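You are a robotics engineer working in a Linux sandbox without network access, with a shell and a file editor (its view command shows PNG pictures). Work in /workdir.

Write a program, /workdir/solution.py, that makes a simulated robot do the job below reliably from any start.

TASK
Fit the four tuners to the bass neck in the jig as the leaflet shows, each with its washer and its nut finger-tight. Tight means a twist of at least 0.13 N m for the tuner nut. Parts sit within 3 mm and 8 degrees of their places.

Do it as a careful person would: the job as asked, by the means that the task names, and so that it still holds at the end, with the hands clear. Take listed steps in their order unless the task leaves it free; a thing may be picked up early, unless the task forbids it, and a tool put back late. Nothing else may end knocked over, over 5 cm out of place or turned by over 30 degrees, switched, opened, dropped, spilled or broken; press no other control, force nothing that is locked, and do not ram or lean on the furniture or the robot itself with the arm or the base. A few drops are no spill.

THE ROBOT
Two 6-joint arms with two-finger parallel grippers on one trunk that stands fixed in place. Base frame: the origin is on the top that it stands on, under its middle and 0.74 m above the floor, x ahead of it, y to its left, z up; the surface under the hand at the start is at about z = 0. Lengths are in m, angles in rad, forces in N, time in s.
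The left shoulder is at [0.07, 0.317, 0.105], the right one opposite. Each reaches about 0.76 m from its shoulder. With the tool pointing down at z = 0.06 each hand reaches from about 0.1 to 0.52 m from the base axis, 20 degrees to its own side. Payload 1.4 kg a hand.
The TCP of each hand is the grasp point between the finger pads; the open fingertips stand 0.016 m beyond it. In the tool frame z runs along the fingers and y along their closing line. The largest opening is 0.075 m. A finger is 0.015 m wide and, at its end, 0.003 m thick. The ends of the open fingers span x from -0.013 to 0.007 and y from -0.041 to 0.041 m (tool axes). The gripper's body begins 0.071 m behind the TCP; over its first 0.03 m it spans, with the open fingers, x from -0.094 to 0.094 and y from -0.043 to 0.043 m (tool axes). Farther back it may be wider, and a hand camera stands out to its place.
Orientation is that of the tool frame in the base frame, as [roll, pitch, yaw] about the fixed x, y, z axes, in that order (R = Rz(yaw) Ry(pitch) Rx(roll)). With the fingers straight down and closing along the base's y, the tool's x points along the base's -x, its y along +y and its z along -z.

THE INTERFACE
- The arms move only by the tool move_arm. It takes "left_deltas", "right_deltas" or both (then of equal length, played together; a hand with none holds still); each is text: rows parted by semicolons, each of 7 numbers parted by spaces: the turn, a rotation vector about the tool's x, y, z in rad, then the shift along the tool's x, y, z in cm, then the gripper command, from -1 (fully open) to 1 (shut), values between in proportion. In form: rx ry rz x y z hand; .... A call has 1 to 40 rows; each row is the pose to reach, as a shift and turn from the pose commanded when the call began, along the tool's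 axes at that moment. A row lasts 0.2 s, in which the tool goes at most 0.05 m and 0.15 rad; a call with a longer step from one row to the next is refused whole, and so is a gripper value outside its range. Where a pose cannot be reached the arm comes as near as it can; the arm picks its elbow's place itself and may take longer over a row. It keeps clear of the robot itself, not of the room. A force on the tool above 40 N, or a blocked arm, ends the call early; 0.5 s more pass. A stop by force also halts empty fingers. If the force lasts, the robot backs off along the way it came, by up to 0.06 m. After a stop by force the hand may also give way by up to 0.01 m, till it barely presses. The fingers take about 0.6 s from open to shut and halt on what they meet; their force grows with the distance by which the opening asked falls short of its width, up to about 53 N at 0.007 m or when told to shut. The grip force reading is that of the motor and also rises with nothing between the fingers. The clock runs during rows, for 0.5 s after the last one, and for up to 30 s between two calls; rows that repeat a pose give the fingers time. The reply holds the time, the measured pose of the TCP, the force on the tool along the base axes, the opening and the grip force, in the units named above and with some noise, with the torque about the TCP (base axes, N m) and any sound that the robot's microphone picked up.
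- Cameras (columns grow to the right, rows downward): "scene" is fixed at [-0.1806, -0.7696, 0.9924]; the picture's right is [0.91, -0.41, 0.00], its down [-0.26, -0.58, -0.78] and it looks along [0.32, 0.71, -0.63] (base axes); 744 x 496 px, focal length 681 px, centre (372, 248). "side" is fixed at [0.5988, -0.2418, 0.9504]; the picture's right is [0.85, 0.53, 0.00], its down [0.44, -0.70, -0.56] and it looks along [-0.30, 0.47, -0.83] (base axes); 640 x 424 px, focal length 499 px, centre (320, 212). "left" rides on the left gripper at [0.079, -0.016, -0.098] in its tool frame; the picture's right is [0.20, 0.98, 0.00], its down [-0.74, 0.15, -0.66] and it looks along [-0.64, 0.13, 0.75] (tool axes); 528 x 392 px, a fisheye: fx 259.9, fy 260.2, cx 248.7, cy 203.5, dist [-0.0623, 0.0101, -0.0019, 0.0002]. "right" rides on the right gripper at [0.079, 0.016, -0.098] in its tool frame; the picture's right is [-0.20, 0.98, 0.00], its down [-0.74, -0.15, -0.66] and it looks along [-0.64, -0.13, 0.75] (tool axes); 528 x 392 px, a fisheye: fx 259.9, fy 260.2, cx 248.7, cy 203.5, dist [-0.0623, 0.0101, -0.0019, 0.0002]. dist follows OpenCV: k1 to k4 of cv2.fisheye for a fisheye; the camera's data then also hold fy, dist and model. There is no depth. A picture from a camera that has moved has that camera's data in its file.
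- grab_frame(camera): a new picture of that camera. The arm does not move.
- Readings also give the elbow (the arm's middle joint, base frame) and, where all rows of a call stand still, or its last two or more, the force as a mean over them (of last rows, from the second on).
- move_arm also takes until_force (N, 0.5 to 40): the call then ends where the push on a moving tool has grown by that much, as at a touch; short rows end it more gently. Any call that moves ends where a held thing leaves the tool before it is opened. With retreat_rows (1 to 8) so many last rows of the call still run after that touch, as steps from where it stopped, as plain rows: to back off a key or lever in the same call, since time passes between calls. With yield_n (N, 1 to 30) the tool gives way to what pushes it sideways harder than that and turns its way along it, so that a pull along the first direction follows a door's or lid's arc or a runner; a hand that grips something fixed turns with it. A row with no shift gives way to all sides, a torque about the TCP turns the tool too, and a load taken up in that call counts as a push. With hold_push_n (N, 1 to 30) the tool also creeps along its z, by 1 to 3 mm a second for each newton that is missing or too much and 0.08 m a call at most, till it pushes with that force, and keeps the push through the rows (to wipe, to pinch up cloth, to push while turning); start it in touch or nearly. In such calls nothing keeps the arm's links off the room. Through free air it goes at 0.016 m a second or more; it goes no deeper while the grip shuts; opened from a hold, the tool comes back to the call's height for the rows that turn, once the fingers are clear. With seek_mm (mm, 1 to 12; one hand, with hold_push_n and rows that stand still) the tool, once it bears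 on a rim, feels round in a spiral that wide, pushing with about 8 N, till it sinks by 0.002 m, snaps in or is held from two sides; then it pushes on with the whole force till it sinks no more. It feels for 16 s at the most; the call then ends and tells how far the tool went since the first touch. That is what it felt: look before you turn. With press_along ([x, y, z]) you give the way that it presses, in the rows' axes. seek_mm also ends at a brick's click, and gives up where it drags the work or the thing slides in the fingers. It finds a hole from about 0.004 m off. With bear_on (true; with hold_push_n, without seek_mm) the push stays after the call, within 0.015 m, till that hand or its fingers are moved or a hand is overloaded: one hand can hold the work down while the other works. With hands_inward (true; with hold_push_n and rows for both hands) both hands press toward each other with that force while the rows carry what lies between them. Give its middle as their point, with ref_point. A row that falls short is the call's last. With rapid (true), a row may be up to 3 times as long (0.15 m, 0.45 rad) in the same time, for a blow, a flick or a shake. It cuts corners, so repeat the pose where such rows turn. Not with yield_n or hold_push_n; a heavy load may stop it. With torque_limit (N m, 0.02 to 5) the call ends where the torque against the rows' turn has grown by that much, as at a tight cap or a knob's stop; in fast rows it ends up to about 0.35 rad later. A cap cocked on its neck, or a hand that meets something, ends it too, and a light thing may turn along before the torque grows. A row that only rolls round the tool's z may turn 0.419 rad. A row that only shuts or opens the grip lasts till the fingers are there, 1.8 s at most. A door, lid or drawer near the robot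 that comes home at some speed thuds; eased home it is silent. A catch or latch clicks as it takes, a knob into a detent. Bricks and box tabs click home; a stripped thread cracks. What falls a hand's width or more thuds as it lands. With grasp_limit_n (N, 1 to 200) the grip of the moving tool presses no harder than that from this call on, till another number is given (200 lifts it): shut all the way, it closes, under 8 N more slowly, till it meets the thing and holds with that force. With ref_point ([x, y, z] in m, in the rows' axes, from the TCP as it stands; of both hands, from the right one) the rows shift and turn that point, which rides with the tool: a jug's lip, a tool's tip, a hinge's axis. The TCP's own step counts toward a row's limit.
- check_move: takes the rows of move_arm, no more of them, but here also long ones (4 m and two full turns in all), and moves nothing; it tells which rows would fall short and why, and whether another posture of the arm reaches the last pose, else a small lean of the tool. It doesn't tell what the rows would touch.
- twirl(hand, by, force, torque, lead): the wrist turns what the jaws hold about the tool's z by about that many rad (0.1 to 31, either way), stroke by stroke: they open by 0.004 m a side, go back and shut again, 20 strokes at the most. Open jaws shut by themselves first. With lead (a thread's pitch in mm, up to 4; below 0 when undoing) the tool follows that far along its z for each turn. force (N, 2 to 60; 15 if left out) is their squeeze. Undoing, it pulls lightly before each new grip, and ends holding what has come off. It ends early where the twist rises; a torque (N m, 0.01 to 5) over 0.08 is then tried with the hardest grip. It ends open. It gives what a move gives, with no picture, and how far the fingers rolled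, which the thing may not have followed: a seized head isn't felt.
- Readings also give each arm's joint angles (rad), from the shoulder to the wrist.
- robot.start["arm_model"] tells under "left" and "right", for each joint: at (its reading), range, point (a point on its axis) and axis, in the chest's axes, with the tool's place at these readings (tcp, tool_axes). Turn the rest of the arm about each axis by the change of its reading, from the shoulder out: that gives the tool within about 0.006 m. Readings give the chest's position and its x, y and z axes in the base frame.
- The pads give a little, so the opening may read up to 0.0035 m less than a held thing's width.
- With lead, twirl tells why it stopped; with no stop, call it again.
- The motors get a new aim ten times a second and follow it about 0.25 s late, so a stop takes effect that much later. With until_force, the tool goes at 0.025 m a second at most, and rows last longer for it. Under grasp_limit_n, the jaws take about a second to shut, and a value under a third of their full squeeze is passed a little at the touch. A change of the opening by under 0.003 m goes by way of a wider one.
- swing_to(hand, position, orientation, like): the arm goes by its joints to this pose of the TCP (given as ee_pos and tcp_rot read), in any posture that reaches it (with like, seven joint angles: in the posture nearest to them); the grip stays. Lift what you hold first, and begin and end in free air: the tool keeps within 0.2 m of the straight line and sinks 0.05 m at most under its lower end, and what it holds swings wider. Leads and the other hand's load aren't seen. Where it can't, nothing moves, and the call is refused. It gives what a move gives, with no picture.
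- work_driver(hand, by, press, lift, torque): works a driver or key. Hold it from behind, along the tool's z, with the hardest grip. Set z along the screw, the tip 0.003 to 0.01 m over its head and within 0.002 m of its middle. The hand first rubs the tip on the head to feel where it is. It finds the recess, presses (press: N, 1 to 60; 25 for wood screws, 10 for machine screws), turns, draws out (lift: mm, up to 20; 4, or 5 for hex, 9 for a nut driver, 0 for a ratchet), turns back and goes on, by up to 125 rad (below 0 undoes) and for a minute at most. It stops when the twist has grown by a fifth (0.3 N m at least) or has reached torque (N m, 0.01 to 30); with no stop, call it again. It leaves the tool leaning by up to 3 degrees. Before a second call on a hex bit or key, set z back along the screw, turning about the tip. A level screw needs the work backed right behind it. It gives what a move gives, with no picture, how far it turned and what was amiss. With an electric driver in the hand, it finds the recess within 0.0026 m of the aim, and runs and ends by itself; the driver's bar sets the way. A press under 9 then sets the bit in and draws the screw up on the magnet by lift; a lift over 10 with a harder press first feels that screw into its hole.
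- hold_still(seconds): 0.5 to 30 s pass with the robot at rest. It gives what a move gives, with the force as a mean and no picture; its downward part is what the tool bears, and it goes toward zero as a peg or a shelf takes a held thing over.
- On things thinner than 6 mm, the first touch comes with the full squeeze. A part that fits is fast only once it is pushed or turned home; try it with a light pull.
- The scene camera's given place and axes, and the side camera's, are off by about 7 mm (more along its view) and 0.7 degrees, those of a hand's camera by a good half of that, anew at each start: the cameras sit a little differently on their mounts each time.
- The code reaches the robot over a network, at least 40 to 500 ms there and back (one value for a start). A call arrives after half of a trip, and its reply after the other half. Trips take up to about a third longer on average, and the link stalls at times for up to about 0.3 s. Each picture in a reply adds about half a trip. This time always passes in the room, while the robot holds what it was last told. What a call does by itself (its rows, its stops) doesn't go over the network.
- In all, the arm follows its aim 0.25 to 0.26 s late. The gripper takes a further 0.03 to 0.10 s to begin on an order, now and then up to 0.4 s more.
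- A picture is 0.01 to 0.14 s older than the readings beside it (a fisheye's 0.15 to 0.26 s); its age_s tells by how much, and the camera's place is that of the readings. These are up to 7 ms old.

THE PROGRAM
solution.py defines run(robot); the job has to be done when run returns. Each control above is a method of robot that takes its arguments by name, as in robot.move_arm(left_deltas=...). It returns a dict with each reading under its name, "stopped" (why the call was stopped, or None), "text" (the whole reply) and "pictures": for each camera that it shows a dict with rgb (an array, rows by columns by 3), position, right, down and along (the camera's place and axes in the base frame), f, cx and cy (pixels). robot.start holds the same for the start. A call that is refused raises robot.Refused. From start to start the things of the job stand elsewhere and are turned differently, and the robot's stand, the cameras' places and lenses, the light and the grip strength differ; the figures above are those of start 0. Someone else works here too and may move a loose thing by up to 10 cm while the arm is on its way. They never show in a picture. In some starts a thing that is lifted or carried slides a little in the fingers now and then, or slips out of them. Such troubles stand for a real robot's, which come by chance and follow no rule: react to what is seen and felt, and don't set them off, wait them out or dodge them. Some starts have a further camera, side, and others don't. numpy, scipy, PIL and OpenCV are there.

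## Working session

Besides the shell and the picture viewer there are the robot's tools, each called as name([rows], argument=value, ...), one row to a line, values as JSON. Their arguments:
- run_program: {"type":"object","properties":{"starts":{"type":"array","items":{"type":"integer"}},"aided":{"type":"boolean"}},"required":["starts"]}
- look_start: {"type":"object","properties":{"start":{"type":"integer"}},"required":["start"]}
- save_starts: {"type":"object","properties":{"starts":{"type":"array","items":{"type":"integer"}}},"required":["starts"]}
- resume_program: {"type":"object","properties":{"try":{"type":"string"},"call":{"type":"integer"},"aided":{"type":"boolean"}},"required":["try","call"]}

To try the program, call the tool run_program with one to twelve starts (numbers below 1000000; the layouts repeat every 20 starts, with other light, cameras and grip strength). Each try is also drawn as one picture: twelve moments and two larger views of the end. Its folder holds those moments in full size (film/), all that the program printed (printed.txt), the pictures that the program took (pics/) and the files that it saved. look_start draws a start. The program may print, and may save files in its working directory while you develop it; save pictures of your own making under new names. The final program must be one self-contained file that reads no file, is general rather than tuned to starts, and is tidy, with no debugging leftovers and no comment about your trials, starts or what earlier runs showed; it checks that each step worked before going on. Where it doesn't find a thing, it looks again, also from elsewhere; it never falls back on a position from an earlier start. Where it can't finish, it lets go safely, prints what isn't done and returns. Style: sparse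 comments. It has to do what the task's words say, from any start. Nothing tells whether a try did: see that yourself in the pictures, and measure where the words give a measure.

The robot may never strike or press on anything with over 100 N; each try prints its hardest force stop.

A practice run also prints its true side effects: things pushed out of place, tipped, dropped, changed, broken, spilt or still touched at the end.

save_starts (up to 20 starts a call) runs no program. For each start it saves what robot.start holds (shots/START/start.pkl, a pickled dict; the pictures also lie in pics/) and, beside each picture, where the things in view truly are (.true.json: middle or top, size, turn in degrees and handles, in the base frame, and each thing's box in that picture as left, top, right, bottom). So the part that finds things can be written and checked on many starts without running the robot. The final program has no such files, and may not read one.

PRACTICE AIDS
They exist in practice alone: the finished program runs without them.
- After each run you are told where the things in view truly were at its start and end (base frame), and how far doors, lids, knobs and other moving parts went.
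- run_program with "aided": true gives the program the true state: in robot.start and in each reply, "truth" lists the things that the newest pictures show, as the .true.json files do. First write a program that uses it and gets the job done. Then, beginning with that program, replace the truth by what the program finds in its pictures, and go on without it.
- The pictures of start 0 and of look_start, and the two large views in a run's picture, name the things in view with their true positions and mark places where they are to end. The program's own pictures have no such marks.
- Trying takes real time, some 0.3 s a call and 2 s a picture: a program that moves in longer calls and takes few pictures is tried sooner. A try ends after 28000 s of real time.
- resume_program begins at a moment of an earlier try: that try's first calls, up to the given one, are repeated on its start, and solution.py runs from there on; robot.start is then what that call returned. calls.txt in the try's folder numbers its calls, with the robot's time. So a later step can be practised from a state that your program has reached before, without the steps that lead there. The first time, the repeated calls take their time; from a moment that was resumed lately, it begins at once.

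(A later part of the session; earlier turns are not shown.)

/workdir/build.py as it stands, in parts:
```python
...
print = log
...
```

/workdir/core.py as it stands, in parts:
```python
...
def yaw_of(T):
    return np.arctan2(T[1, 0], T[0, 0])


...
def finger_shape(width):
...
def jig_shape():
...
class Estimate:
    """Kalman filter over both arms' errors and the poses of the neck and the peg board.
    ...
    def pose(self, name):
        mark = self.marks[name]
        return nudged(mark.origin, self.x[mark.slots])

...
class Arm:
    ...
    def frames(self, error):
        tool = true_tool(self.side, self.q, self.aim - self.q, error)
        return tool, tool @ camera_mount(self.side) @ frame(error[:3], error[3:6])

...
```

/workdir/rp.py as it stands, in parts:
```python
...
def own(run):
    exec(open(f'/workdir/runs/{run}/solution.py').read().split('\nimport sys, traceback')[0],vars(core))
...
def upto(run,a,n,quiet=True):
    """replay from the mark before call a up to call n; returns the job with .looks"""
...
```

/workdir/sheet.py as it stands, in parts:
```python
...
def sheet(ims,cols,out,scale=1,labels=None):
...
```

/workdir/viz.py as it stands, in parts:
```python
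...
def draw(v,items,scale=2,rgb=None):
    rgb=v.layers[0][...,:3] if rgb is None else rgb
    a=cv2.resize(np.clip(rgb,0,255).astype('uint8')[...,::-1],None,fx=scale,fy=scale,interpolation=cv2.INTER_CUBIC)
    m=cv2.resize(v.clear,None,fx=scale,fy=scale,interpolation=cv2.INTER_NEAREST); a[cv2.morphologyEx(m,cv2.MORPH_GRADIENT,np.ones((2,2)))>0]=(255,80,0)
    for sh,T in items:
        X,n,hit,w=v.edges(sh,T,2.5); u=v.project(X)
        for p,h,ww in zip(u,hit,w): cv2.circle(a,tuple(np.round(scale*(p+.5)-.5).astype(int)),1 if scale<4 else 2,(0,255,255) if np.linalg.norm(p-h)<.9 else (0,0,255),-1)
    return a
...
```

```bash
cd /workdir; export OMP_NUM_THREADS=1 OPENBLAS_NUM_THREADS=1; cat > tmp/j61.py <<'E'
import sys; sys.path.insert(0,'/workdir')
from rp import *
run='025_start61'; own(run)
orig=core.Estimate.update
rec=[]
def upd(self,arm,view,fingers=False,seed=None):
    x0,c0=self.x.copy(),self.cov.copy()
    r=orig(self,arm,view,fingers,seed)
    print(arm.name,'fingers' if fingers else 'seed' if seed is not None else '',r, view.missed)
    print('   ',self.x[arm.slots]*1000)
    rec.append((arm,arm.q.copy(),arm.aim.copy(),view,fingers,seed,x0,c0,self.x.copy(),arm.width))
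    return r
core.Estimate.update=upd
b=upto(run,0,26)
import pickle
print('jig',b.estimate.pose('jig')[:3,3]*1000, np.degrees(core.yaw_of(b.estimate.pose('jig'))))
ims=[]
for arm,q,aim,view,fingers,seed,x0,c0,x1,w in rec:
    if arm.name=='left':
        arm.q,arm.aim=q,aim
        tool,view.T=arm.frames(x1[arm.slots])
        if fingers: items=[(core.finger_shape(w),tool)]
        else: items=[(core.jig_shape(),seed),(core.jig_shape(),b.estimate.pose('jig'))]; print('seed',seed[:3,3]*1000,np.degrees(core.yaw_of(seed)))
        ims.append(draw(view,items,2)[:700,:1056])
sheet(ims[:4],2,'v/a.png')
E
python tmp/j61.py
```

```text
right fingers {'fingers'} set()
    [ 0.8  0.4  1.7 -1.   1.6 -2.1 -0.1  0.1  0.  -0.   0.  -0.4 -0.   0.   0.   0.2  0.2  0.3  0.   0.  -0.   0.   0.   0.  -0.   0.   0.   0.   0.   0. ]
left fingers {'fingers'} set()
    [ 1.7 -5.5 -1.6  4.5  2.5 -3.  -0.4 -0.2  0.  -0.   0.2  1.  -0.   0.1  0.   2.4 -0.1  1.   0.   0.  -0.  -0.   0.   0.  -0.   0.   0.   0.  -0.   0. ]
right fingers {'fingers'} set()
    [ 0.6  0.4  1.8 -0.9  2.5 -2.2  0.3 -0.3 -0.  -0.1  0.3  1.4  0.   0.1  0.   4.   1.5  0.1  0.   0.1 -0.  -0.  -0.   0.   0.  -0.  -0.   0.   0.  -0. ]
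right seed {'jig'} set()
    [ 0.7  0.4  1.8 -0.7  1.9 -2.2  2.7 21.2  0.7 -6.3 -2.9 -4.8  0.3  1.1  0.1 48.7 35.9 15.7  0.3  0.1 -0.1 -0.   0.6  0.4 -0.   0.   0.   0.   0.   0. ]
right  {'jig'} set()
    [  0.7   0.4   1.8  -0.8   2.3  -2.2 -13.   43.8  -0.3  -5.2  -9.9 -91.2  -0.1  -0.7   0.5  55.3  31.1 -71.    0.1   0.7  -0.2   0.2  -0.7  -0.6   0.3  -0.   -0.1  -0.1
  -0.1  -0. ]
right  {'jig'} set()
    [   0.6    0.4    1.8   -0.2    2.3   -2.3  -18.1   45.3    1.8   -8.7   -8.  -105.7   -0.1   -1.4   -1.4   53.3   30.8  -85.4    0.6   -2.3   -0.1    0.1   -2.5    1.3
   -0.1    0.     0.2   -0.     0.    -0.1]
right  set() {'jig'}
    [   0.6    0.4    1.8   -0.2    2.3   -2.3  -18.1   45.3    1.8   -8.7   -8.  -105.7   -0.1   -1.4   -1.4   53.3   30.8  -85.4    0.6   -2.3   -0.1    0.1   -2.5    1.3
   -0.     0.     0.    -0.     0.    -0.1]
right seed {'jig'} set()
    [   0.5    0.3    1.8   -1.4    3.5   -2.   -17.7   50.5   -1.    -9.2  -13.6 -121.9   -0.5   -2.4    3.3   56.8   27.9 -100.5   -5.4    2.9   -7.5    0.3    0.1    0.8
   -2.5   -0.8   -1.8   -0.8    1.4   -0.7]
right  {'board', 'jig'} set()
    [  -0.     0.2    1.8   -2.     7.4   -1.8  -17.7   52.7   -1.4   -1.1  -11.  -121.6   -0.5   -0.5    2.1   61.9   37.5  -98.5   -4.1    0.8   -8.9    0.    -0.1    1.1
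   -0.1   -0.4   -1.4   -1.5    1.8   -0.9]
right  {'board', 'neck', 'jig'} set()
    [  -0.1    0.1    1.8   -2.6    7.9   -1.7  -17.5   52.9   -1.8   -4.   -13.6 -125.2   -0.5    0.     3.1   61.8   33.7 -101.1   -6.7    2.4  -11.2   -0.3    0.5    1.1
   -1.4   -0.5   -0.9   -1.4    1.9   -0.1]
right  {'board', 'neck', 'jig'} set()
    [   0.1    0.1    1.8   -2.8    6.6   -1.8  -18.3   52.3   -1.6   -3.4  -11.9 -124.4   -0.5    0.     2.6   61.2   34.5 -100.9   -7.5    1.6  -10.    -0.3    0.4    1.8
   -1.1   -0.    -0.4   -1.5    1.9   -0. ]
right  {'board', 'neck', 'jig'} set()
    [   0.2   -0.     1.8   -3.6    5.5   -1.8  -17.9   52.2   -0.8   -4.7  -13.2 -125.1   -0.5   -0.4    2.2   60.5   32.  -102.3   -2.6    0.9  -10.5   -0.3   -0.6    1.5
   -0.3   -0.4   -0.9   -1.5    1.9    0.2]
left fingers {'fingers'} set()
    [   1.7   -5.4   -1.6    5.6    2.6   -3.1   54.1   50.2   -0.    -2.9    1.8 -117.9   -0.7   -0.4   -0.2  -15.9  -30.8  112.5   -0.2   -0.2   -0.     0.     0.    -0.
   -0.    -0.    -0.    -0.    -0.     0. ]
left seed set() {'board', 'neck', 'jig'}
    [   1.7   -5.4   -1.6    5.6    2.6   -3.1   54.1   50.2   -0.    -2.9    1.8 -117.9   -0.7   -0.4   -0.2  -15.9  -30.8  112.5   -0.2   -0.2   -0.     0.     0.    -0.
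   -0.    -0.    -0.    -0.    -0.     0. ]
left fingers {'fingers'} set()
    [   1.7   -5.4   -1.6    6.1    2.4   -3.2   54.2   50.2    0.    -2.8    1.  -118.2   -0.7   -0.2   -0.1   -6.7  -46.   105.5   -0.1   -0.1    0.    -0.     0.    -0.
   -0.     0.     0.     0.    -0.    -0. ]
left seed set() {'board', 'neck', 'jig'}
    [   1.7   -5.4   -1.6    6.1    2.4   -3.2   54.2   50.2    0.    -2.8    1.  -118.2   -0.7   -0.2   -0.1   -6.7  -46.   105.5   -0.1   -0.1    0.    -0.     0.    -0.
   -0.     0.     0.     0.    -0.    -0. ]
left fingers {'fingers'} set()
    [   1.7   -5.4   -1.6    6.3    2.1   -3.2   54.2   50.2    0.    -2.7    0.2 -118.    -0.7   -0.2   -0.1   -6.7  -44.2  105.8   -0.1   -0.1    0.    -0.    -0.    -0.
    0.     0.    -0.     0.    -0.    -0. ]
left seed set() {'board', 'jig'}
    [   1.7   -5.4   -1.6    6.3    2.1   -3.2   54.2   50.2    0.    -2.7    0.2 -118.    -0.7   -0.2   -0.1   -6.7  -44.2  105.8   -0.1   -0.1    0.    -0.    -0.    -0.
    0.     0.    -0.     0.    -0.    -0. ]
jig [ 240. -152.   -0.] -7.999996190460636
seed [ 252. -200.    0.] 0.0
seed [ 236. -196.    0.] -2.0
seed [ 244. -192.    0.] 0.0
```

View /workdir/v/a.png

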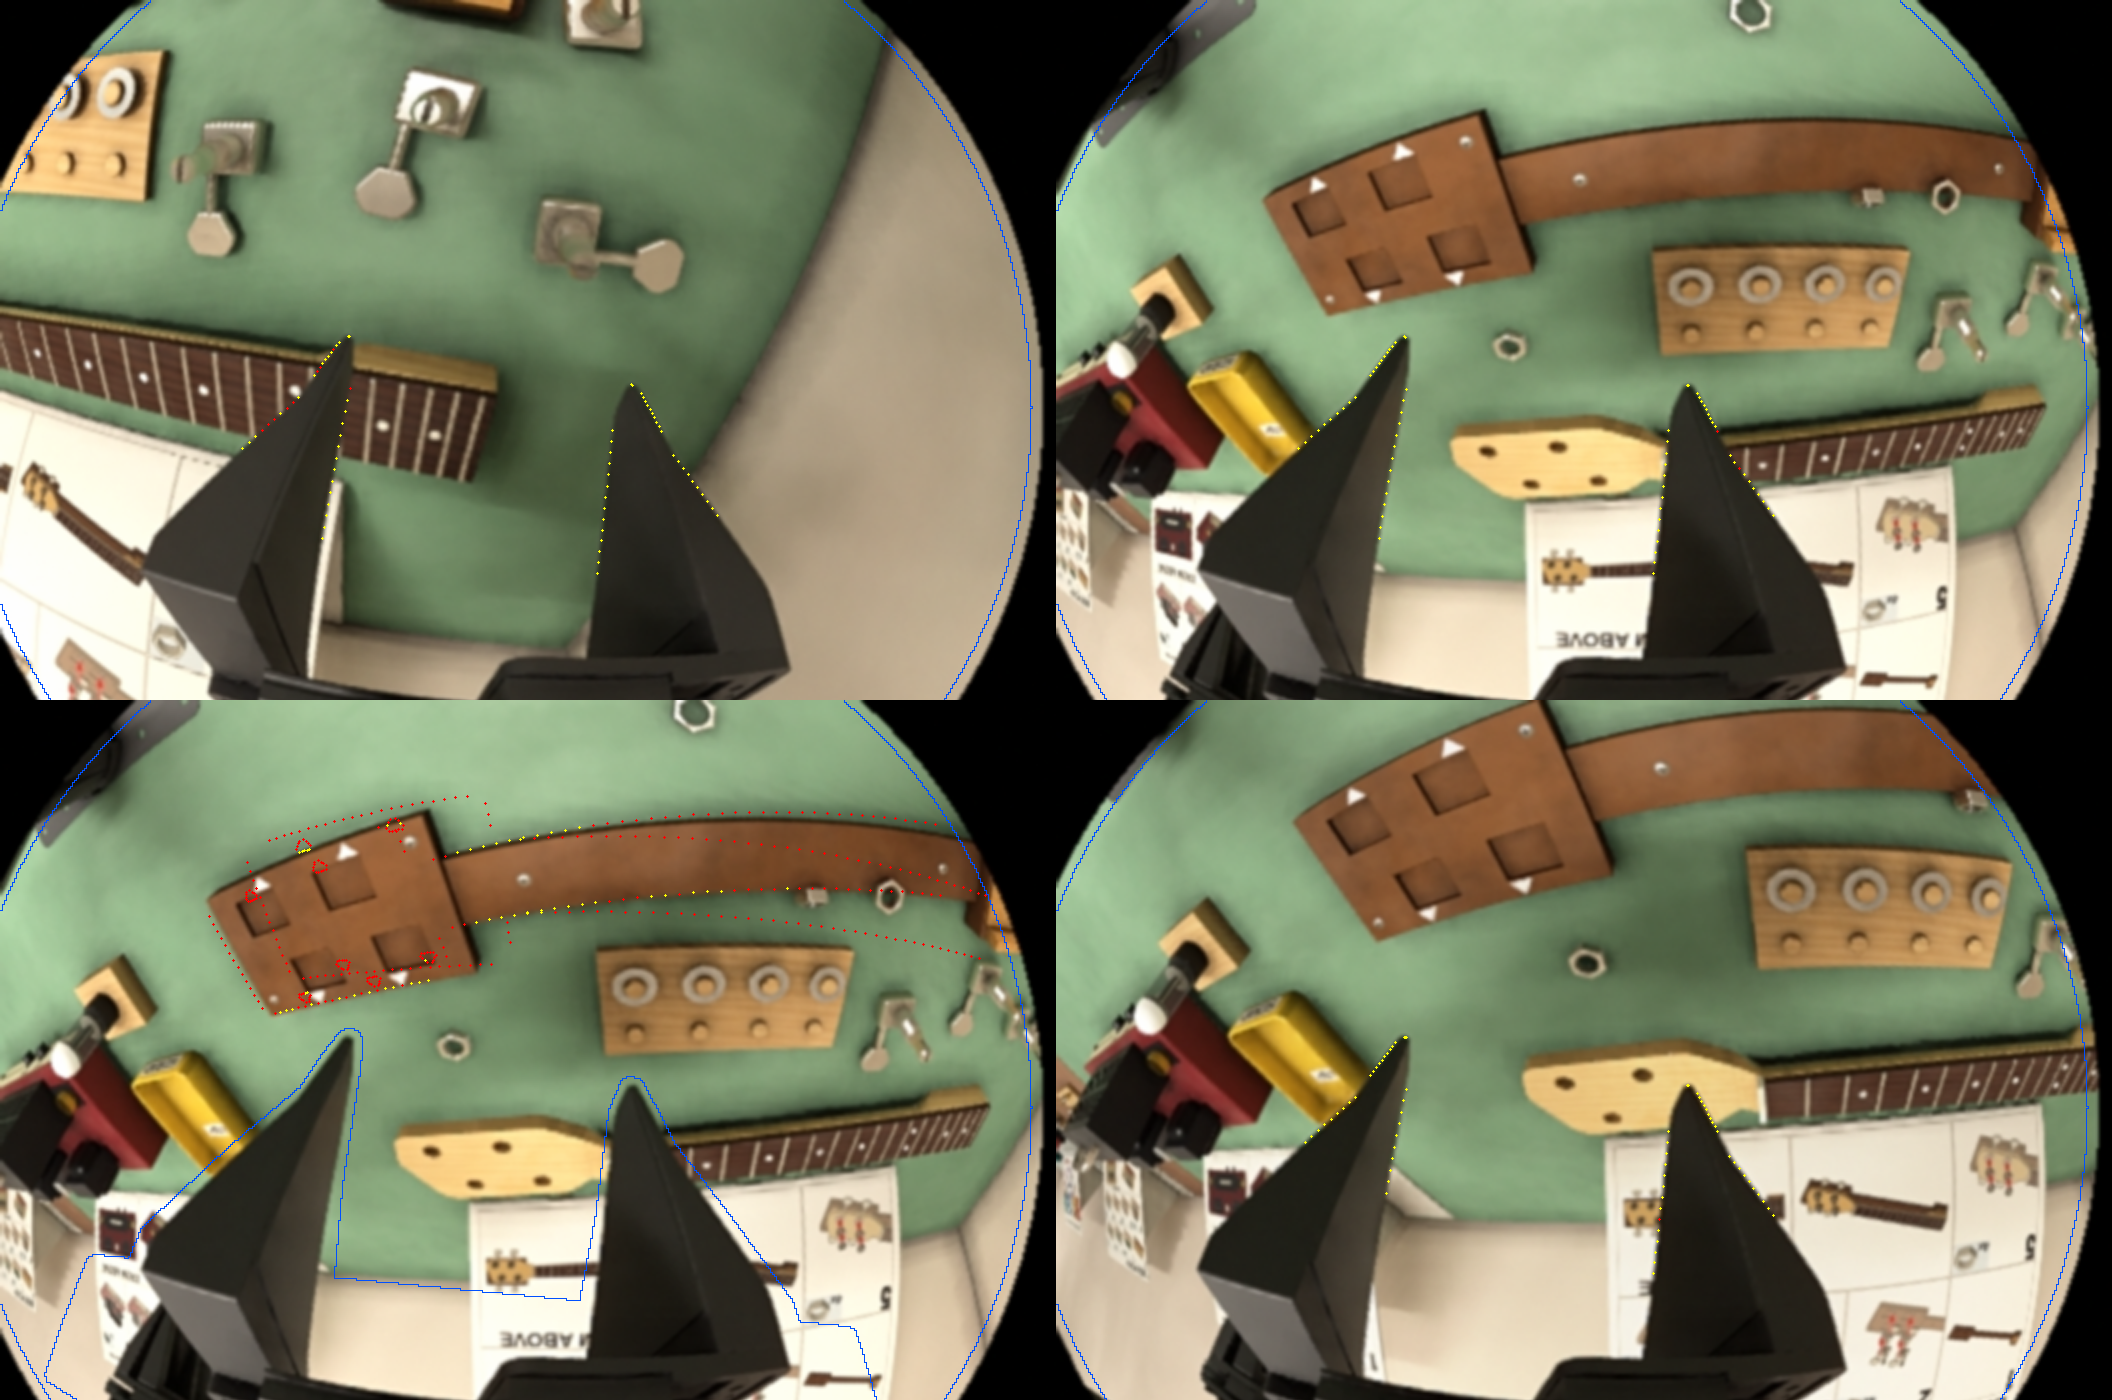

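```bash
cd /workdir; export OMP_NUM_THREADS=1 OPENBLAS_NUM_THREADS=1; cat src/b_wparts.py src/f_hands.py
```

```text
# ---------------------------------------------------------------- the small parts (mm)
# A part's origin is the middle of its underside; a tuner's is under its post, with x along the key.

def upward(corners, z, hole=0., cell=3.5):
    """Points spread over a level face: place, normal, area."""
    corners = np.array(corners, np.float32)
    grid = np.mgrid[-60:60:cell, -60:60:cell].reshape(2, -1).T
    return np.array([(x * MM, y * MM, z * MM, 0, 0, 1, cell ** 2) for x, y in grid
                     if cv2.pointPolygonTest(corners, (x, y), True) > .8 and np.hypot(x, y) > hole])


def band(r, n, z, normal, area, phase=0.):
    return np.c_[ring(r, n, z, phase) * MM, np.broadcast_to(normal, (n, 3)), np.full(n, area / n)]


def polygon(r, n):
    return ring(r, n)[:, :2]


class Loose:
    spread, insets, stuck, rake_height = (.003, .003, 1e-5, 1e-5, 1e-5, .1), (0,), False, .001
    pitches, rakes = (-10, 0, 10), np.vstack([ring(r, 24) for r in (.008, .014, .02, .026)])


class Tuner(Loose):
    name, width, height, grip, leeway, weight = 'tuner', .0135, .054, .021, .003, .9
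    turns, slides, insets = np.arange(0, 360, 10) * DEG, np.arange(0, .031, .005), (0, .0007, .0014)
    housing = box(-12.2, 12.2, -16.8, 12.5)
    paddle = np.array([(32, -17.1), (44.3, -25), (53.1, -19), (53.1, -3), (44.3, 3), (32, -4.9)])
    solids = [prism(housing, 0, 11), prism(np.r_[paddle[1:5], [(12, -8.4), (12, -13.6)]], 2, 9.5),
              prism(polygon(7.3, 8), 11, 54)]
    shape = np.r_[outline(housing, 10.5, 9, METAL, (-1, .05)),
                  outline(box(-11.8, 11.8, -16.4, 12.1), 10.5, 9, METAL, (.25, 1), weight=.4),
                  outline(paddle, 9.3, (5, 4, 5, 4, 5, 0), METAL, (-1, .05), trim=.15),
                  outline(paddle, 9.3, (5, 4, 5, 4, 5, 0), METAL, (.25, 1), trim=.15, weight=.4),
                  circle(0, 0, 53.4, 4.7, 12, METAL, (-1, 0))]
    faces = np.r_[upward(housing, 10.5, 8), upward(paddle, 9.3), upward(box(13, 32, -13.6, -8.4), 8)]
    gleam, guesses = 200, [[flat(0, 0, 0, yaw) @ flat(*end) for yaw in np.arange(0, 360, 7.5) * DEG]
                           for end in ((-.0425, .011), (0, .002))]


class Washer(Loose):
    name, width, height, grip, leeway, weight = 'washer', .025, .002, -.003, .0016, 0
    turns, slides = np.arange(0, 360, 10) * DEG, (0, .002)
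    solids = [prism(polygon(12.8, 12), 0, 2)]
    shape = np.r_[circle(0, 0, 2, 12.5, 28, METAL), circle(0, 0, 2, 7.7, 16, METAL, NEAR, .5, True)]
    faces = np.r_[band(9, 12, 2, (0, 0, 1), 135), band(11.3, 12, 2, (0, 0, 1), 165, .26)]
    gleam, guesses = 90, [[np.eye(4)]]


class Nut(Loose):
    name, width, height, grip, leeway, weight = 'nut', .019, .007, .0012, .0016, .1
    turns, pitches, slides, rake_height = np.arange(0, 360, 60) * DEG, (0,), (0, .003), .003
    solids = [prism(polygon(11, 6), 0, 7)]
    shape = np.r_[outline(polygon(10.9, 6), 7, 5, METAL, trim=.12), circle(0, 0, 7, 7.1, 18, METAL, inward=True)]
    faces = np.vstack([band(r, 6, z, (0, 0, z / 3.5 - 1), 40, phase * DEG)
                       for z in (0, 7) for r, phase in ((9.3, 0), (8.3, 15), (8.3, 30), (8.3, 45))]
                      + [band(9.9, 6, z, ring(1, 6, 0, 30 * DEG), 115, phase * DEG)
                         for z in (2, 5) for phase in (15, 45)])
    gleam, guesses = 40, [[flat(0, 0, 0, yaw) for yaw in np.arange(0, 60, 10) * DEG]]


class LeaningNut(Nut):
    spread, stuck = (.002, .002, .001, .15, .15, .15), True
    gleam, guesses = 15, [[flat(0, 0, .0085, way * DEG) @ frame(turn=(0, tilt * DEG, 0)) @ flat(0, 0, -.0035, spin * DEG)
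                           for way in range(0, 360, 20) for spin in (0, 30)] for tilt in (30, 45, 60)]


class UprightNut(Nut):
    """It stands on one flat, with x through its hole, and shows the opposite one."""
    height, stuck, rake_height, rakes = .019, True, .012, ring(.018, 2)
    solids = [prism(box(-3.5, 3.5, -11, 11), 0, 19)]
    shape = outline(box(-3.5, 3.5, -5.4, 5.4), 19, (5, 7, 5, 7), METAL, trim=.15)
    faces = upward(box(-4, 4, -6, 6), 19, cell=1.5)
    spread = (.002, .002, .001, .1, .1, .15)
    gleam, guesses = 30, [[flat(0, 0, 0, yaw * DEG) @ frame(turn=(0, tilt * DEG, 0)) for yaw in range(0, 360, 15)]
                          for tilt in (0, 18)]


class Part:
    def __init__(self, kind, T):
        self.kind, self.T, self.stuck = kind, T, kind.stuck
        self.post, self.doubts, self.tries, self.moves = None, 0, 0, 0

    def solids(self):
        return [at(self.T, solid * MM) for solid in self.kind.solids]

    @property
    def middle(self):
        return at(self.T, (0, 0, self.kind.height / 2))


def shine(views, kind, poses):
    """For each pose, the bright metal (mm2) that it explains less what it wrongly expects, and all it expects."""
    X = kind.faces[:, :3] @ poses[:, :3, :3].transpose(0, 2, 1) + poses[:, None, :3, 3]
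    normal = kind.faces[:, 3:6] @ poses[:, :3, :3].transpose(0, 2, 1)
    gain = total = 0
    for view in views:
        ray = view.eye - poses[0, :3, 3]
        facing = normal @ ray / norm(ray)
        mirrors_sky = 2 * facing * normal[..., 2] - ray[2] / norm(ray) > 0
        uv = view.project(X)
        area = kind.faces[:, 6] * np.maximum(facing, 0) * mirrors_sky * sample(view.clear, uv)
        gain, total = gain + (area * (2 * sample(view.metal, uv) - 1)).sum(1), total + area.sum(1)
    return gain / len(views), total / len(views)


def nearest(views, p, count):
    views = [view for view in views if norm(view.eye - p) < .4 and view.eye[2] - p[2] > .55 * norm(view.eye - p)
             and view.sees(p + ring(.012, 8)).mean() > .8]
    return sorted(views, key=lambda view: norm(view.eye - p) ** 2 / (view.eye[2] - p[2]))[:count]


def glints(views, cell=.002):
    """Places where a patch of bright metal stands alone, the clearest first."""
    total = count = 0
    for view in views:
        metal, known = (layer.astype(np.float32) for layer in view.plan(view.metal, AREA, .011, cell))
        inner, outer = (cv2.GaussianBlur(metal * known, (0, 0), r / cell) for r in (.007, .016))
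        total, count = total + (inner - outer) * known, count + known
    mean = (total / np.maximum(count, 1)).astype(np.float32)
    i, j = np.nonzero((mean > .07) & (mean == cv2.dilate(mean, np.ones((9, 9)))))
    return np.c_[AREA[0] + i * cell, AREA[2] + j * cell, 0 * i + .011][np.argsort(-mean[i, j])]


def vanished(views, part):
    points = at(part.T, part.kind.faces[:, :3])
    return any(sample(view.table, view.project(points)).mean() > .85 for view in nearest(views, part.middle, 1))


def shrunk(shape, inset):
    """Rounded edges make an outline look smaller in some lights."""
    shape, low = shape.copy(), shape[:, 2] < .02
    shape[low, :3] += inset * (.3 * UP - shape[low, 6:9])
    return shape


def agrees(views, part, spread, reaches=(4, 3, 2, 2), lit=True):
    """Moves a part onto its edges. Returns the pose and how well edges and bright faces bear it out."""
    if part.kind is Tuner:
        views = [view.without([at(part.T, prism(polygon(6, 8), 11, 46) * MM)]) for view in views]
    T, agreement = best(fit(views, shrunk(part.kind.shape, inset), part.T, spread, reaches)
                        for inset in part.kind.insets)
    gain, total = shine(views, part.kind, T[None])
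    return T, agreement * (not lit or gain[0] > .3 * total[0] > 0)


def recognise(views, spot, kind, z):
    """The part of this kind that best explains a glint, lying on the level z; None if none does."""
    merit, found = 0, None
    for guesses in kind.guesses:
        poses = flat(*spot[:2], z) @ np.array(guesses)
        for step, reach in ((.003, .009), (.001, .002)):
            shifts = np.mgrid[-reach:reach + 1e-6:step, -reach:reach + 1e-6:step].reshape(2, -1).T
            poses = np.repeat(poses, len(shifts), 0)
            poses[:, :2, 3] += np.tile(shifts, (len(poses) // len(shifts), 1))
            gain = shine(views, kind, poses)[0]
            poses = poses[np.argsort(-gain)[:12]]
        if gain.max() > kind.gleam:
            part = Part(kind, poses[0])
            part.T, agreement = agrees(views, part, kind.spread)
            part.merit = np.sqrt(gain.max()) * agreement
            if kind is LeaningNut and tilt_of(part.T) < .25:
                continue
            if agreement > .5 and part.merit > merit and not vanished(views, part):
                merit, found = part.merit, part
    return found
# ---------------------------------------------------------------- picking up and putting down

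WALLS = .4  # this far to the side, strange ground is taken for a wall


def hand_points(width):
    """Points on the fingers and the corners of the gripper's body, in the tool frame."""
    rows = [(x, y, -71) for x in (-94, 0, 94) for y in (-43, 43)]
    for z in np.r_[16, 13:-50:-5]:
        far, thick = np.interp(z, (-54, 13, 16), (-68, -7, -4)), np.interp(z, (-54, -10, 16), (25, 7, 3))
        rows += [(x, s * (width / 2 / MM + t), z) for x in np.linspace(far, 6.5, int((6.5 - far) / 7) + 2)
                 for s in (-1, 1) for t in (0, thick)]
    return np.array(rows) * MM


class Obstacles:
    """Upright prisms around some solids, and the table. Height above them counts fourfold."""

    def __init__(self, solids):
        self.planes = np.zeros((len(solids) + 1, 16, 4)) - [0, 0, 0, 1]
        self.planes[:, -1] = 0, 0, 4, 0
        for planes, solid in zip(self.planes, solids):
            hull = cv2.approxPolyDP(footprint(solid), 3e-4, True)[:15, 0]
            out = (np.roll(hull, -1, 0) - hull)[:, ::-1] * [1, -1]
            out /= norm(out)[:, None]
            planes[:len(hull), :2], planes[:len(hull), 3] = out, -(solid[:, :2] @ out.T).max(0)
            planes[-1, 3] = -4 * solid[:, 2].max()

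    def distances(self, points):
        return (self.planes[..., :3] @ points.T + self.planes[..., 3:]).max(1).min(0)

    def clearance(self, points):
        return self.distances(points).min()


def openness(points, solids):
    """How far places lie from the nearest solid, seen from above."""
    return Obstacles([solid + UP for solid in solids]).distances(points * [1, 1, 0] + UP / 2)


def fingertips(heading, pitch):
    """The tool pose with the fingertips' lowest corner on the level of the origin."""
    return down(UP * .006 * abs(np.sin(pitch)), heading, pitch) @ frame(-TIP)


class Hands(Bench):
    @property
    def fitter(self):
        """The arm that is best placed for the jig's head."""
        return min(self.arms, key=lambda arm: abs(arm.reach(self.estimate.pose('jig')[:3, 3]) - .27))

    def obstacles(self, skip=None):
        return Obstacles(self.fixtures() + self.solids(skip))

    def travel(self, arm, T):
        """Takes a hand over whatever is in the way; a load is carried no higher than it has to be."""
        arm.anchor()
        start, obstacles = arm.tool, self.obstacles(arm.part)
        points = hand_points(arm.opening if arm.part is None else arm.width)
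        if arm.part:
            points = np.vstack([points] + [at(inv(start), solid) for solid in arm.part.solids()])
        lowest = max(min(start[2, 3], .13), T[2, 3], 0 if arm.part or apart(start, T) < .02 else .095)
        for level in np.arange(lowest, max(lowest, .2) + .01, .01):
            over = [arm.leaned(raised(P, max(level - P[2, 3], 0))) for P in (start, T)]
            way = np.linspace(*map(arm.joints, over), 3 + int(apart(start, T) / .02 + norm(gap(start, T)[3:]) / .3))
            tools = (true_tool(arm.side, q, np.zeros(6), self.estimate.x[arm.slots]) for q in way)
            if min(map(room, way)) > .03 and all(obstacles.clearance(at(tool, points) - [0, 0, .008]) > .012 for tool in tools):
                break
        arm.follow(over[:1], over[1:], [T])

    def effort(self, arm, T, points, obstacles, lift):
        """How awkward a tool pose is; infinite if it does not fit or cannot be left upward."""
        q = arm.joints(T)
        slack = min(room(q), room(arm.joints(raised(T, lift))))
        clear = obstacles.clearance(at(T, points)) if slack > .04 and not arm.cramped(T) else 0
        if clear < .0015:
            return np.inf
        hull = arm.hull(T)
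        strange = self.strangeness(hull)
        if (strange[abs(hull[:, 1]) > WALLS] > .01).any():
            return np.inf
        return (3 * tilt_of(T) + .2 * q[5] ** 2 + 4 * max(.2 - slack, 0) + 300 * max(.0045 - clear, 0)
                + 60 * max(strange.max() + .01, 0) + self.whim())

    def grasps(self, arm, part, pitches, askew=False):
        """The ways to take hold of a part, easiest first: (effort, tool pose)."""
        kind, obstacles = part.kind, self.obstacles(part)
        levels = [(0, kind.grip)] + [(.2, .0005)] * (kind.grip < 0)
        turns = [(0, 0)] + [(.5, a * DEG) for a in (15, 30, 45) if askew and kind is Nut]
        points = np.r_[hand_points(kind.width), hand_points(kind.width + SPARE)]
        found = []
        for (low, z), (off, turn), heading, pitch in product(levels, turns, kind.turns, pitches):
            T = part.T @ flat(0, 0, z) @ fingertips(heading + turn, pitch * DEG)
            effort = self.effort(arm, T, points, obstacles, kind.height - kind.grip + .02)
            if effort < np.inf:
                found.append((low + off + effort, T))
        return sorted(found, key=lambda pair: pair[0])

    def stance(self, arm, part, hold, places, lift):
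        """The easiest of the places for a part held so: (effort, the part's pose)."""
        obstacles, points = self.obstacles(part), hand_points(part.kind.width + SPARE)
        return min(((self.effort(arm, T @ inv(hold), points, obstacles, lift), T) for T in places),
                   key=lambda pair: pair[0], default=(np.inf, None))

    def confirm(self, view, part):
        """Fits a lying part to a close view; whether it is there."""
        view, reaches = view.without(self.solids(part)), (8, 6, 4, 3, 2, 2)
        T, agreement = agrees([view], part, part.kind.spread, reaches)
        log(' confirm', part.kind.name, round(agreement, 2), mm(gap(T, part.T)))
        if agreement < .5:
            T, agreement = agrees([view.shaded()], part, part.kind.spread, reaches, False)
            log(' shaded', round(agreement, 2), mm(gap(T, part.T)))
            if agreement < .7:
                spot = at(part.T, -part.kind.guesses[0][0][:3, 3] + [0, 0, .007])
                found = recognise([view], spot, part.kind, part.T[2, 3])
                if found is None or apart(found.T, part.T) > .012:
                    return False
                T = found.T
        part.T = T
        return True

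    def pick(self, arm, part, T):
        kind, hold, part.tries = part.kind, inv(T) @ part.T, part.tries + 1
        if part.tries > 3:
            self.parts.remove(part)
            raise Trouble(f'a {kind.name} cannot be got at')
        self.park(self.other(arm))
        arm.opening = kind.width + SPARE
        self.travel(arm, raised(T, part.T[2, 3] + kind.height + .016 - at(T, TIP)[2]))
        if not (self.confirm(self.look(arm), part) or self.confirm(self.look(arm), part)):
            self.lose(part)
            raise Trouble(f'a {kind.name} is no longer where it was')
        turn = wrap(yaw_of(part.T @ inv(hold)) - yaw_of(T), 60 * DEG) if kind is Nut else 0
        T = nudged(T, np.r_[part.T[:3, 3] - (T @ hold)[:3, 3], 0, 0, turn])
        if self.obstacles(part).clearance(at(T, hand_points(arm.opening))) < 0 or room(arm.joints(T)) < .02:
            raise Trouble(f'a {kind.name} lies otherwise than it seemed to')
        arm.follow(arm.straight(raised(T, .008)), arm.straight(T, raised(T, .008)), pace=.4)
        log(' down', arm.miss(T) / MM, arm.force)
        if norm(arm.miss(T)) > kind.leeway:
            arm.settle(T, kind.leeway)
        if norm(arm.miss(T)) > kind.leeway + .0025:
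            raise Trouble(f'the fingers do not get down round a {kind.name}')
        if kind is Washer and at(T, TIP)[2] > part.T[2, 3]:
            arm.line(T, .2, -3 * UP)
        hold = inv(arm.tool) @ part.T
        hold[1, 3] -= at(hold, (0, 0, kind.grip if kind is Tuner else kind.height / 2))[1]
        arm.grip(0)
        log(' grip', kind.name, round(arm.width / MM, 1), arm.miss(T) / MM, arm.force)
        if not kind.width - .0045 < arm.width < kind.width + .004:
            self.lose(part)
            raise Trouble(f'the fingers missed a {kind.name}')
        part.source, part.tries = part.T, 0
        arm.carry(part, hold)
        arm.line(raised(T, .018))
        self.check_hold(arm)

    def check_hold(self, arm):
        """Measures how the part sits in the fingers; whether it was made out."""
        view, part = self.look(arm), arm.part
        if not arm.holds:
            raise Trouble(f'a {part.kind.name} has slipped out')
        fits = [agrees([view], Part(part.kind, arm.tool @ flat(0, 0, slide) @ arm.hold),
                       (.0015, .0015, .002 if slide else .0007, .04, .04, .06), (6, 4, 3, 2, 2), False)
                for slide in part.kind.slides]
        T, agreement = fits[0] if fits[0][1] > .6 else best(fits)
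        log(' hold', round(agreement, 2), mm(gap(inv(arm.tool) @ T, arm.hold)), round(arm.width / MM, 1))
        if agreement > .45:
            part.T, arm.hold = T, inv(arm.tool) @ T
        return agreement > .45

    def let_go(self, arm):
        part = arm.part
        arm.carry(None)
        arm.grip(part.kind.width + SPARE)
        return part

    def withdraw(self, arm, z):
        """Draws the fingertips straight up to a level."""
        if at(arm.tool, TIP)[2] < z:
            arm.line(arm.leaned(raised(arm.tool, z - at(arm.tool, TIP)[2])), .6)

    def pocket(self, post):
        u, v = HOLES[post]
        return self.estimate.pose('jig') @ flat(u * MM, v * MM, POCKET_FLOOR, 0 if u > 0 else np.pi)

    def reserved(self):
        """The room that the neck and its tuners take up in the jig."""
        return ([at(self.estimate.pose('jig'), solid * MM) for solid in SOLIDS['neck']]
                + [solid for post in range(4) for solid in Part(Tuner, self.pocket(post)).solids()])

    def loose(self, kind):
        return sorted((part for part in self.parts if issubclass(part.kind, kind) and part.post is None),
                      key=lambda part: apart(part.T, self.estimate.pose('jig')) + .2 * part.tries + .3 * self.whim())

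    def free_spots(self, part):
        """Clear places on the table within easy reach of the fitting arm, the best for the part first."""
        grid = np.mgrid[.11:.48:.01, -.34:.56:.01, 0:1].reshape(3, -1).T
        reach, strange = self.fitter.reach(grid), self.strangeness(grid)
        clear = np.minimum(openness(grid, self.fixtures() + self.solids(part)), openness(grid, self.reserved()) - .012)
        way = norm((grid - part.T[:3, 3])[:, :2])
        cost = way + part.moves * abs(reach - .3) - 4 * np.minimum(clear, .045) + 4 * np.maximum(strange, -.07)
        good = (way > .04) & (reach > .19) & (reach < .42) & (strange < -.045) & (clear > .026)
        return grid[good][np.argsort(cost[good])]

    def resting_place(self, arm, part, hold, spots):
        """The pose in which a part held so can be laid down on one of the spots; None if there is none."""
        obstacles, points = self.obstacles(part), np.vstack(part.kind.solids) * MM
        for p in spots[arm.reach(spots) < .48][:60]:
            places = [flat(*p, yaw) for yaw in np.arange(0, 360, 20) * DEG]
            places = [T for T in places if obstacles.clearance(at(T, points) + [0, 0, .004]) > .01
                      and self.strangeness(at(T, points)).max() < -.025]
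            lift = max(.0005 - at(inv(hold), TIP)[2], 0)
            effort, place = self.stance(arm, part, hold, [raised(T, lift) for T in places], .03)
            if effort < 3 * tilt_of(hold) + .8 + self.fickle:
                return place

    def put_aside(self, arm):
        """Lays the part in a hand down on a free place, or else back where it came from."""
        part = arm.part
        place = self.resting_place(arm, part, arm.hold, self.free_spots(part))
        place = part.source if place is None else place
        log(' to', place[:3, 3] / MM)
        self.travel(arm, raised(place, .025) @ inv(arm.hold))
        if part.kind is Tuner:
            self.check_hold(arm)
        target = place @ inv(arm.hold)
        arm.line(target, .25)
        log(' put', arm.miss(target) / MM, arm.force)
        if abs(arm.miss(target)[2]) > .0015:
            arm.settle(target, .002, tries=1)
        self.let_go(arm)
        part.T = place if place is part.source else flat(*part.middle[:2], 0, yaw_of(part.T))
        self.withdraw(arm, place[2, 3] + max(part.kind.height, .02) + .016)

    def shift(self, part):
        """Lays a part on a clear place within easy reach of the fitting arm; whether there was a way."""
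        options = [(effort + .3 * (arm is not self.fitter), arm, T) for arm in self.arms
                   for effort, T in self.grasps(arm, part, range(-45, 46, 5), askew=True)[:3]]
        spots = self.free_spots(part)
        for effort, arm, T in sorted(options, key=lambda option: option[0]):
            if self.resting_place(arm, part, inv(T) @ part.T, spots) is not None:
                log('shift', part.kind.name, arm.name, round(effort, 2), part.T[:3, 3] / MM, round(tilt_of(T) / DEG))
                self.pick(arm, part, T)
                self.put_aside(arm)
                part.moves += 1
                return True
        return False

    def rake(self, part):
        """Draws a nut or washer with the shut fingertips toward open ground, where it comes to lie flat."""
        obstacles, points, floor = self.obstacles(part), hand_points(.001), max(part.solids()[0][:, 2].min(), 0)
        walls = [solid for solid in self.fixtures() + self.solids(part) if solid[:, 2].max() > floor + .004]
        shifts = at(flat(0, 0, 0, yaw_of(part.T)), part.kind.rakes)
        worth = np.minimum(openness(part.middle + shifts, walls), .025) - .15 * norm(shifts)
        shift = shifts[np.argmax([value + .005 * self.whim() for value in worth])]
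        way, options = flat(*part.middle[:2], floor + part.kind.rake_height, np.arctan2(shift[1], shift[0])), []
        for heading in (-np.pi / 2, np.pi / 2):
            stroke = [way @ flat(s, 0) @ fingertips(heading, 0) for s in np.arange(-.018, norm(shift) - .008, .003)]
            for i, T in enumerate(stroke):
                while obstacles.clearance(at(stroke[i], points)) < .002:
                    stroke[i] = raised(stroke[i], .001)
            options += [(sum(self.effort(arm, T, points, obstacles, .04) + 50 * T[2, 3] for T in stroke), arm, stroke)
                        for arm in self.arms]
        effort, arm, stroke = min(options, key=lambda option: option[0])
        log('rake', part.kind.__name__, arm.name, round(effort, 2), part.middle / MM, shift / MM, [round(at(T, TIP)[2] / MM) for T in stroke])
        self.lose(part)
        if effort == np.inf:
            raise Trouble(f'there is no way to get at a {part.kind.name}')
        self.park(self.other(arm))
        arm.opening = .001
        self.travel(arm, raised(stroke[0], .025))
        if vanished([self.look(arm)], part):
            raise Trouble(f'a {part.kind.name} is no longer where it was')
        arm.line(stroke[0], .3)
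        arm.settle(stroke[0], .0015, tries=1)
        arm.follow(stroke, pace=.06)
        log(' raked', arm.miss(stroke[-1]) / MM, arm.force)
        self.withdraw(arm, floor + .035)

    def fetch(self, kind, places, lift):
        """Picks a part up in a hand that can set it at one of the places. Returns the hand."""
        for part in self.loose(kind):
            for _ in range(0 if part.stuck else 3):
                choice = (np.inf,)
                for arm in self.arms:
                    far = 2.5 * (arm is not self.fitter and arm.reach(places[0][:3, 3]) > .38)
                    for effort, T in self.grasps(arm, part, kind.pitches)[:40]:
                        if far + effort >= choice[0]:
                            break
                        total = far + effort + self.stance(arm, part, inv(T) @ part.T, places, lift)[0]
                        choice = min(choice, (total, arm, T), key=lambda option: option[0])
                if choice[0] > 2.5 + self.fickle and self.shift(part):
                    continue
                if choice[0] == np.inf:
                    part.stuck = kind is not Tuner
                    break
                total, arm, T = choice
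                log('fetch', part.kind.name, arm.name, round(total, 2), part.T[:3, 3] / MM, round(tilt_of(T) / DEG))
                self.pick(arm, part, T)
                return arm
        for part in self.loose(kind):
            if not part.stuck:
                self.lose(part)
        raise Trouble(f'no {kind.name} can be picked up')

    def look_round(self, p, level):
        """Pictures of a place from three sides, from no lower than `level` and clear of walls."""
        arm = min(self.arms, key=lambda arm: abs(arm.reach(p) - .3))
        self.park(self.other(arm))
        arm.opening = .004
        obstacles, points, views = self.obstacles(), hand_points(.004), []
        inward = at(self.estimate.pose('jig'), (.07, .2, 0)) - p
        for turn in np.array([-50, 0, 50]) * DEG:
            for back, z in product(np.arange(0, .15, .02), np.arange(level, .17, .01)):
                place = p + back * inward / max(norm(inward), .14)
                way = arm.outward(place)
                place = arm.foot + at(flat(0, 0, 0, way), (np.clip(arm.reach(place), .17, .5), 0, 0))
                T = arm.leaned(flat(*place[:2], z, way + turn) @ down((.01, 0, 0)))
                if (obstacles.clearance(at(T, points) - [0, 0, .008]) > .012 and not arm.cramped(T)
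                        and self.strangeness(arm.hull(T)).max() < .005):
                    break
            self.travel(arm, T)
            views.append(self.look(arm))
        return views
```

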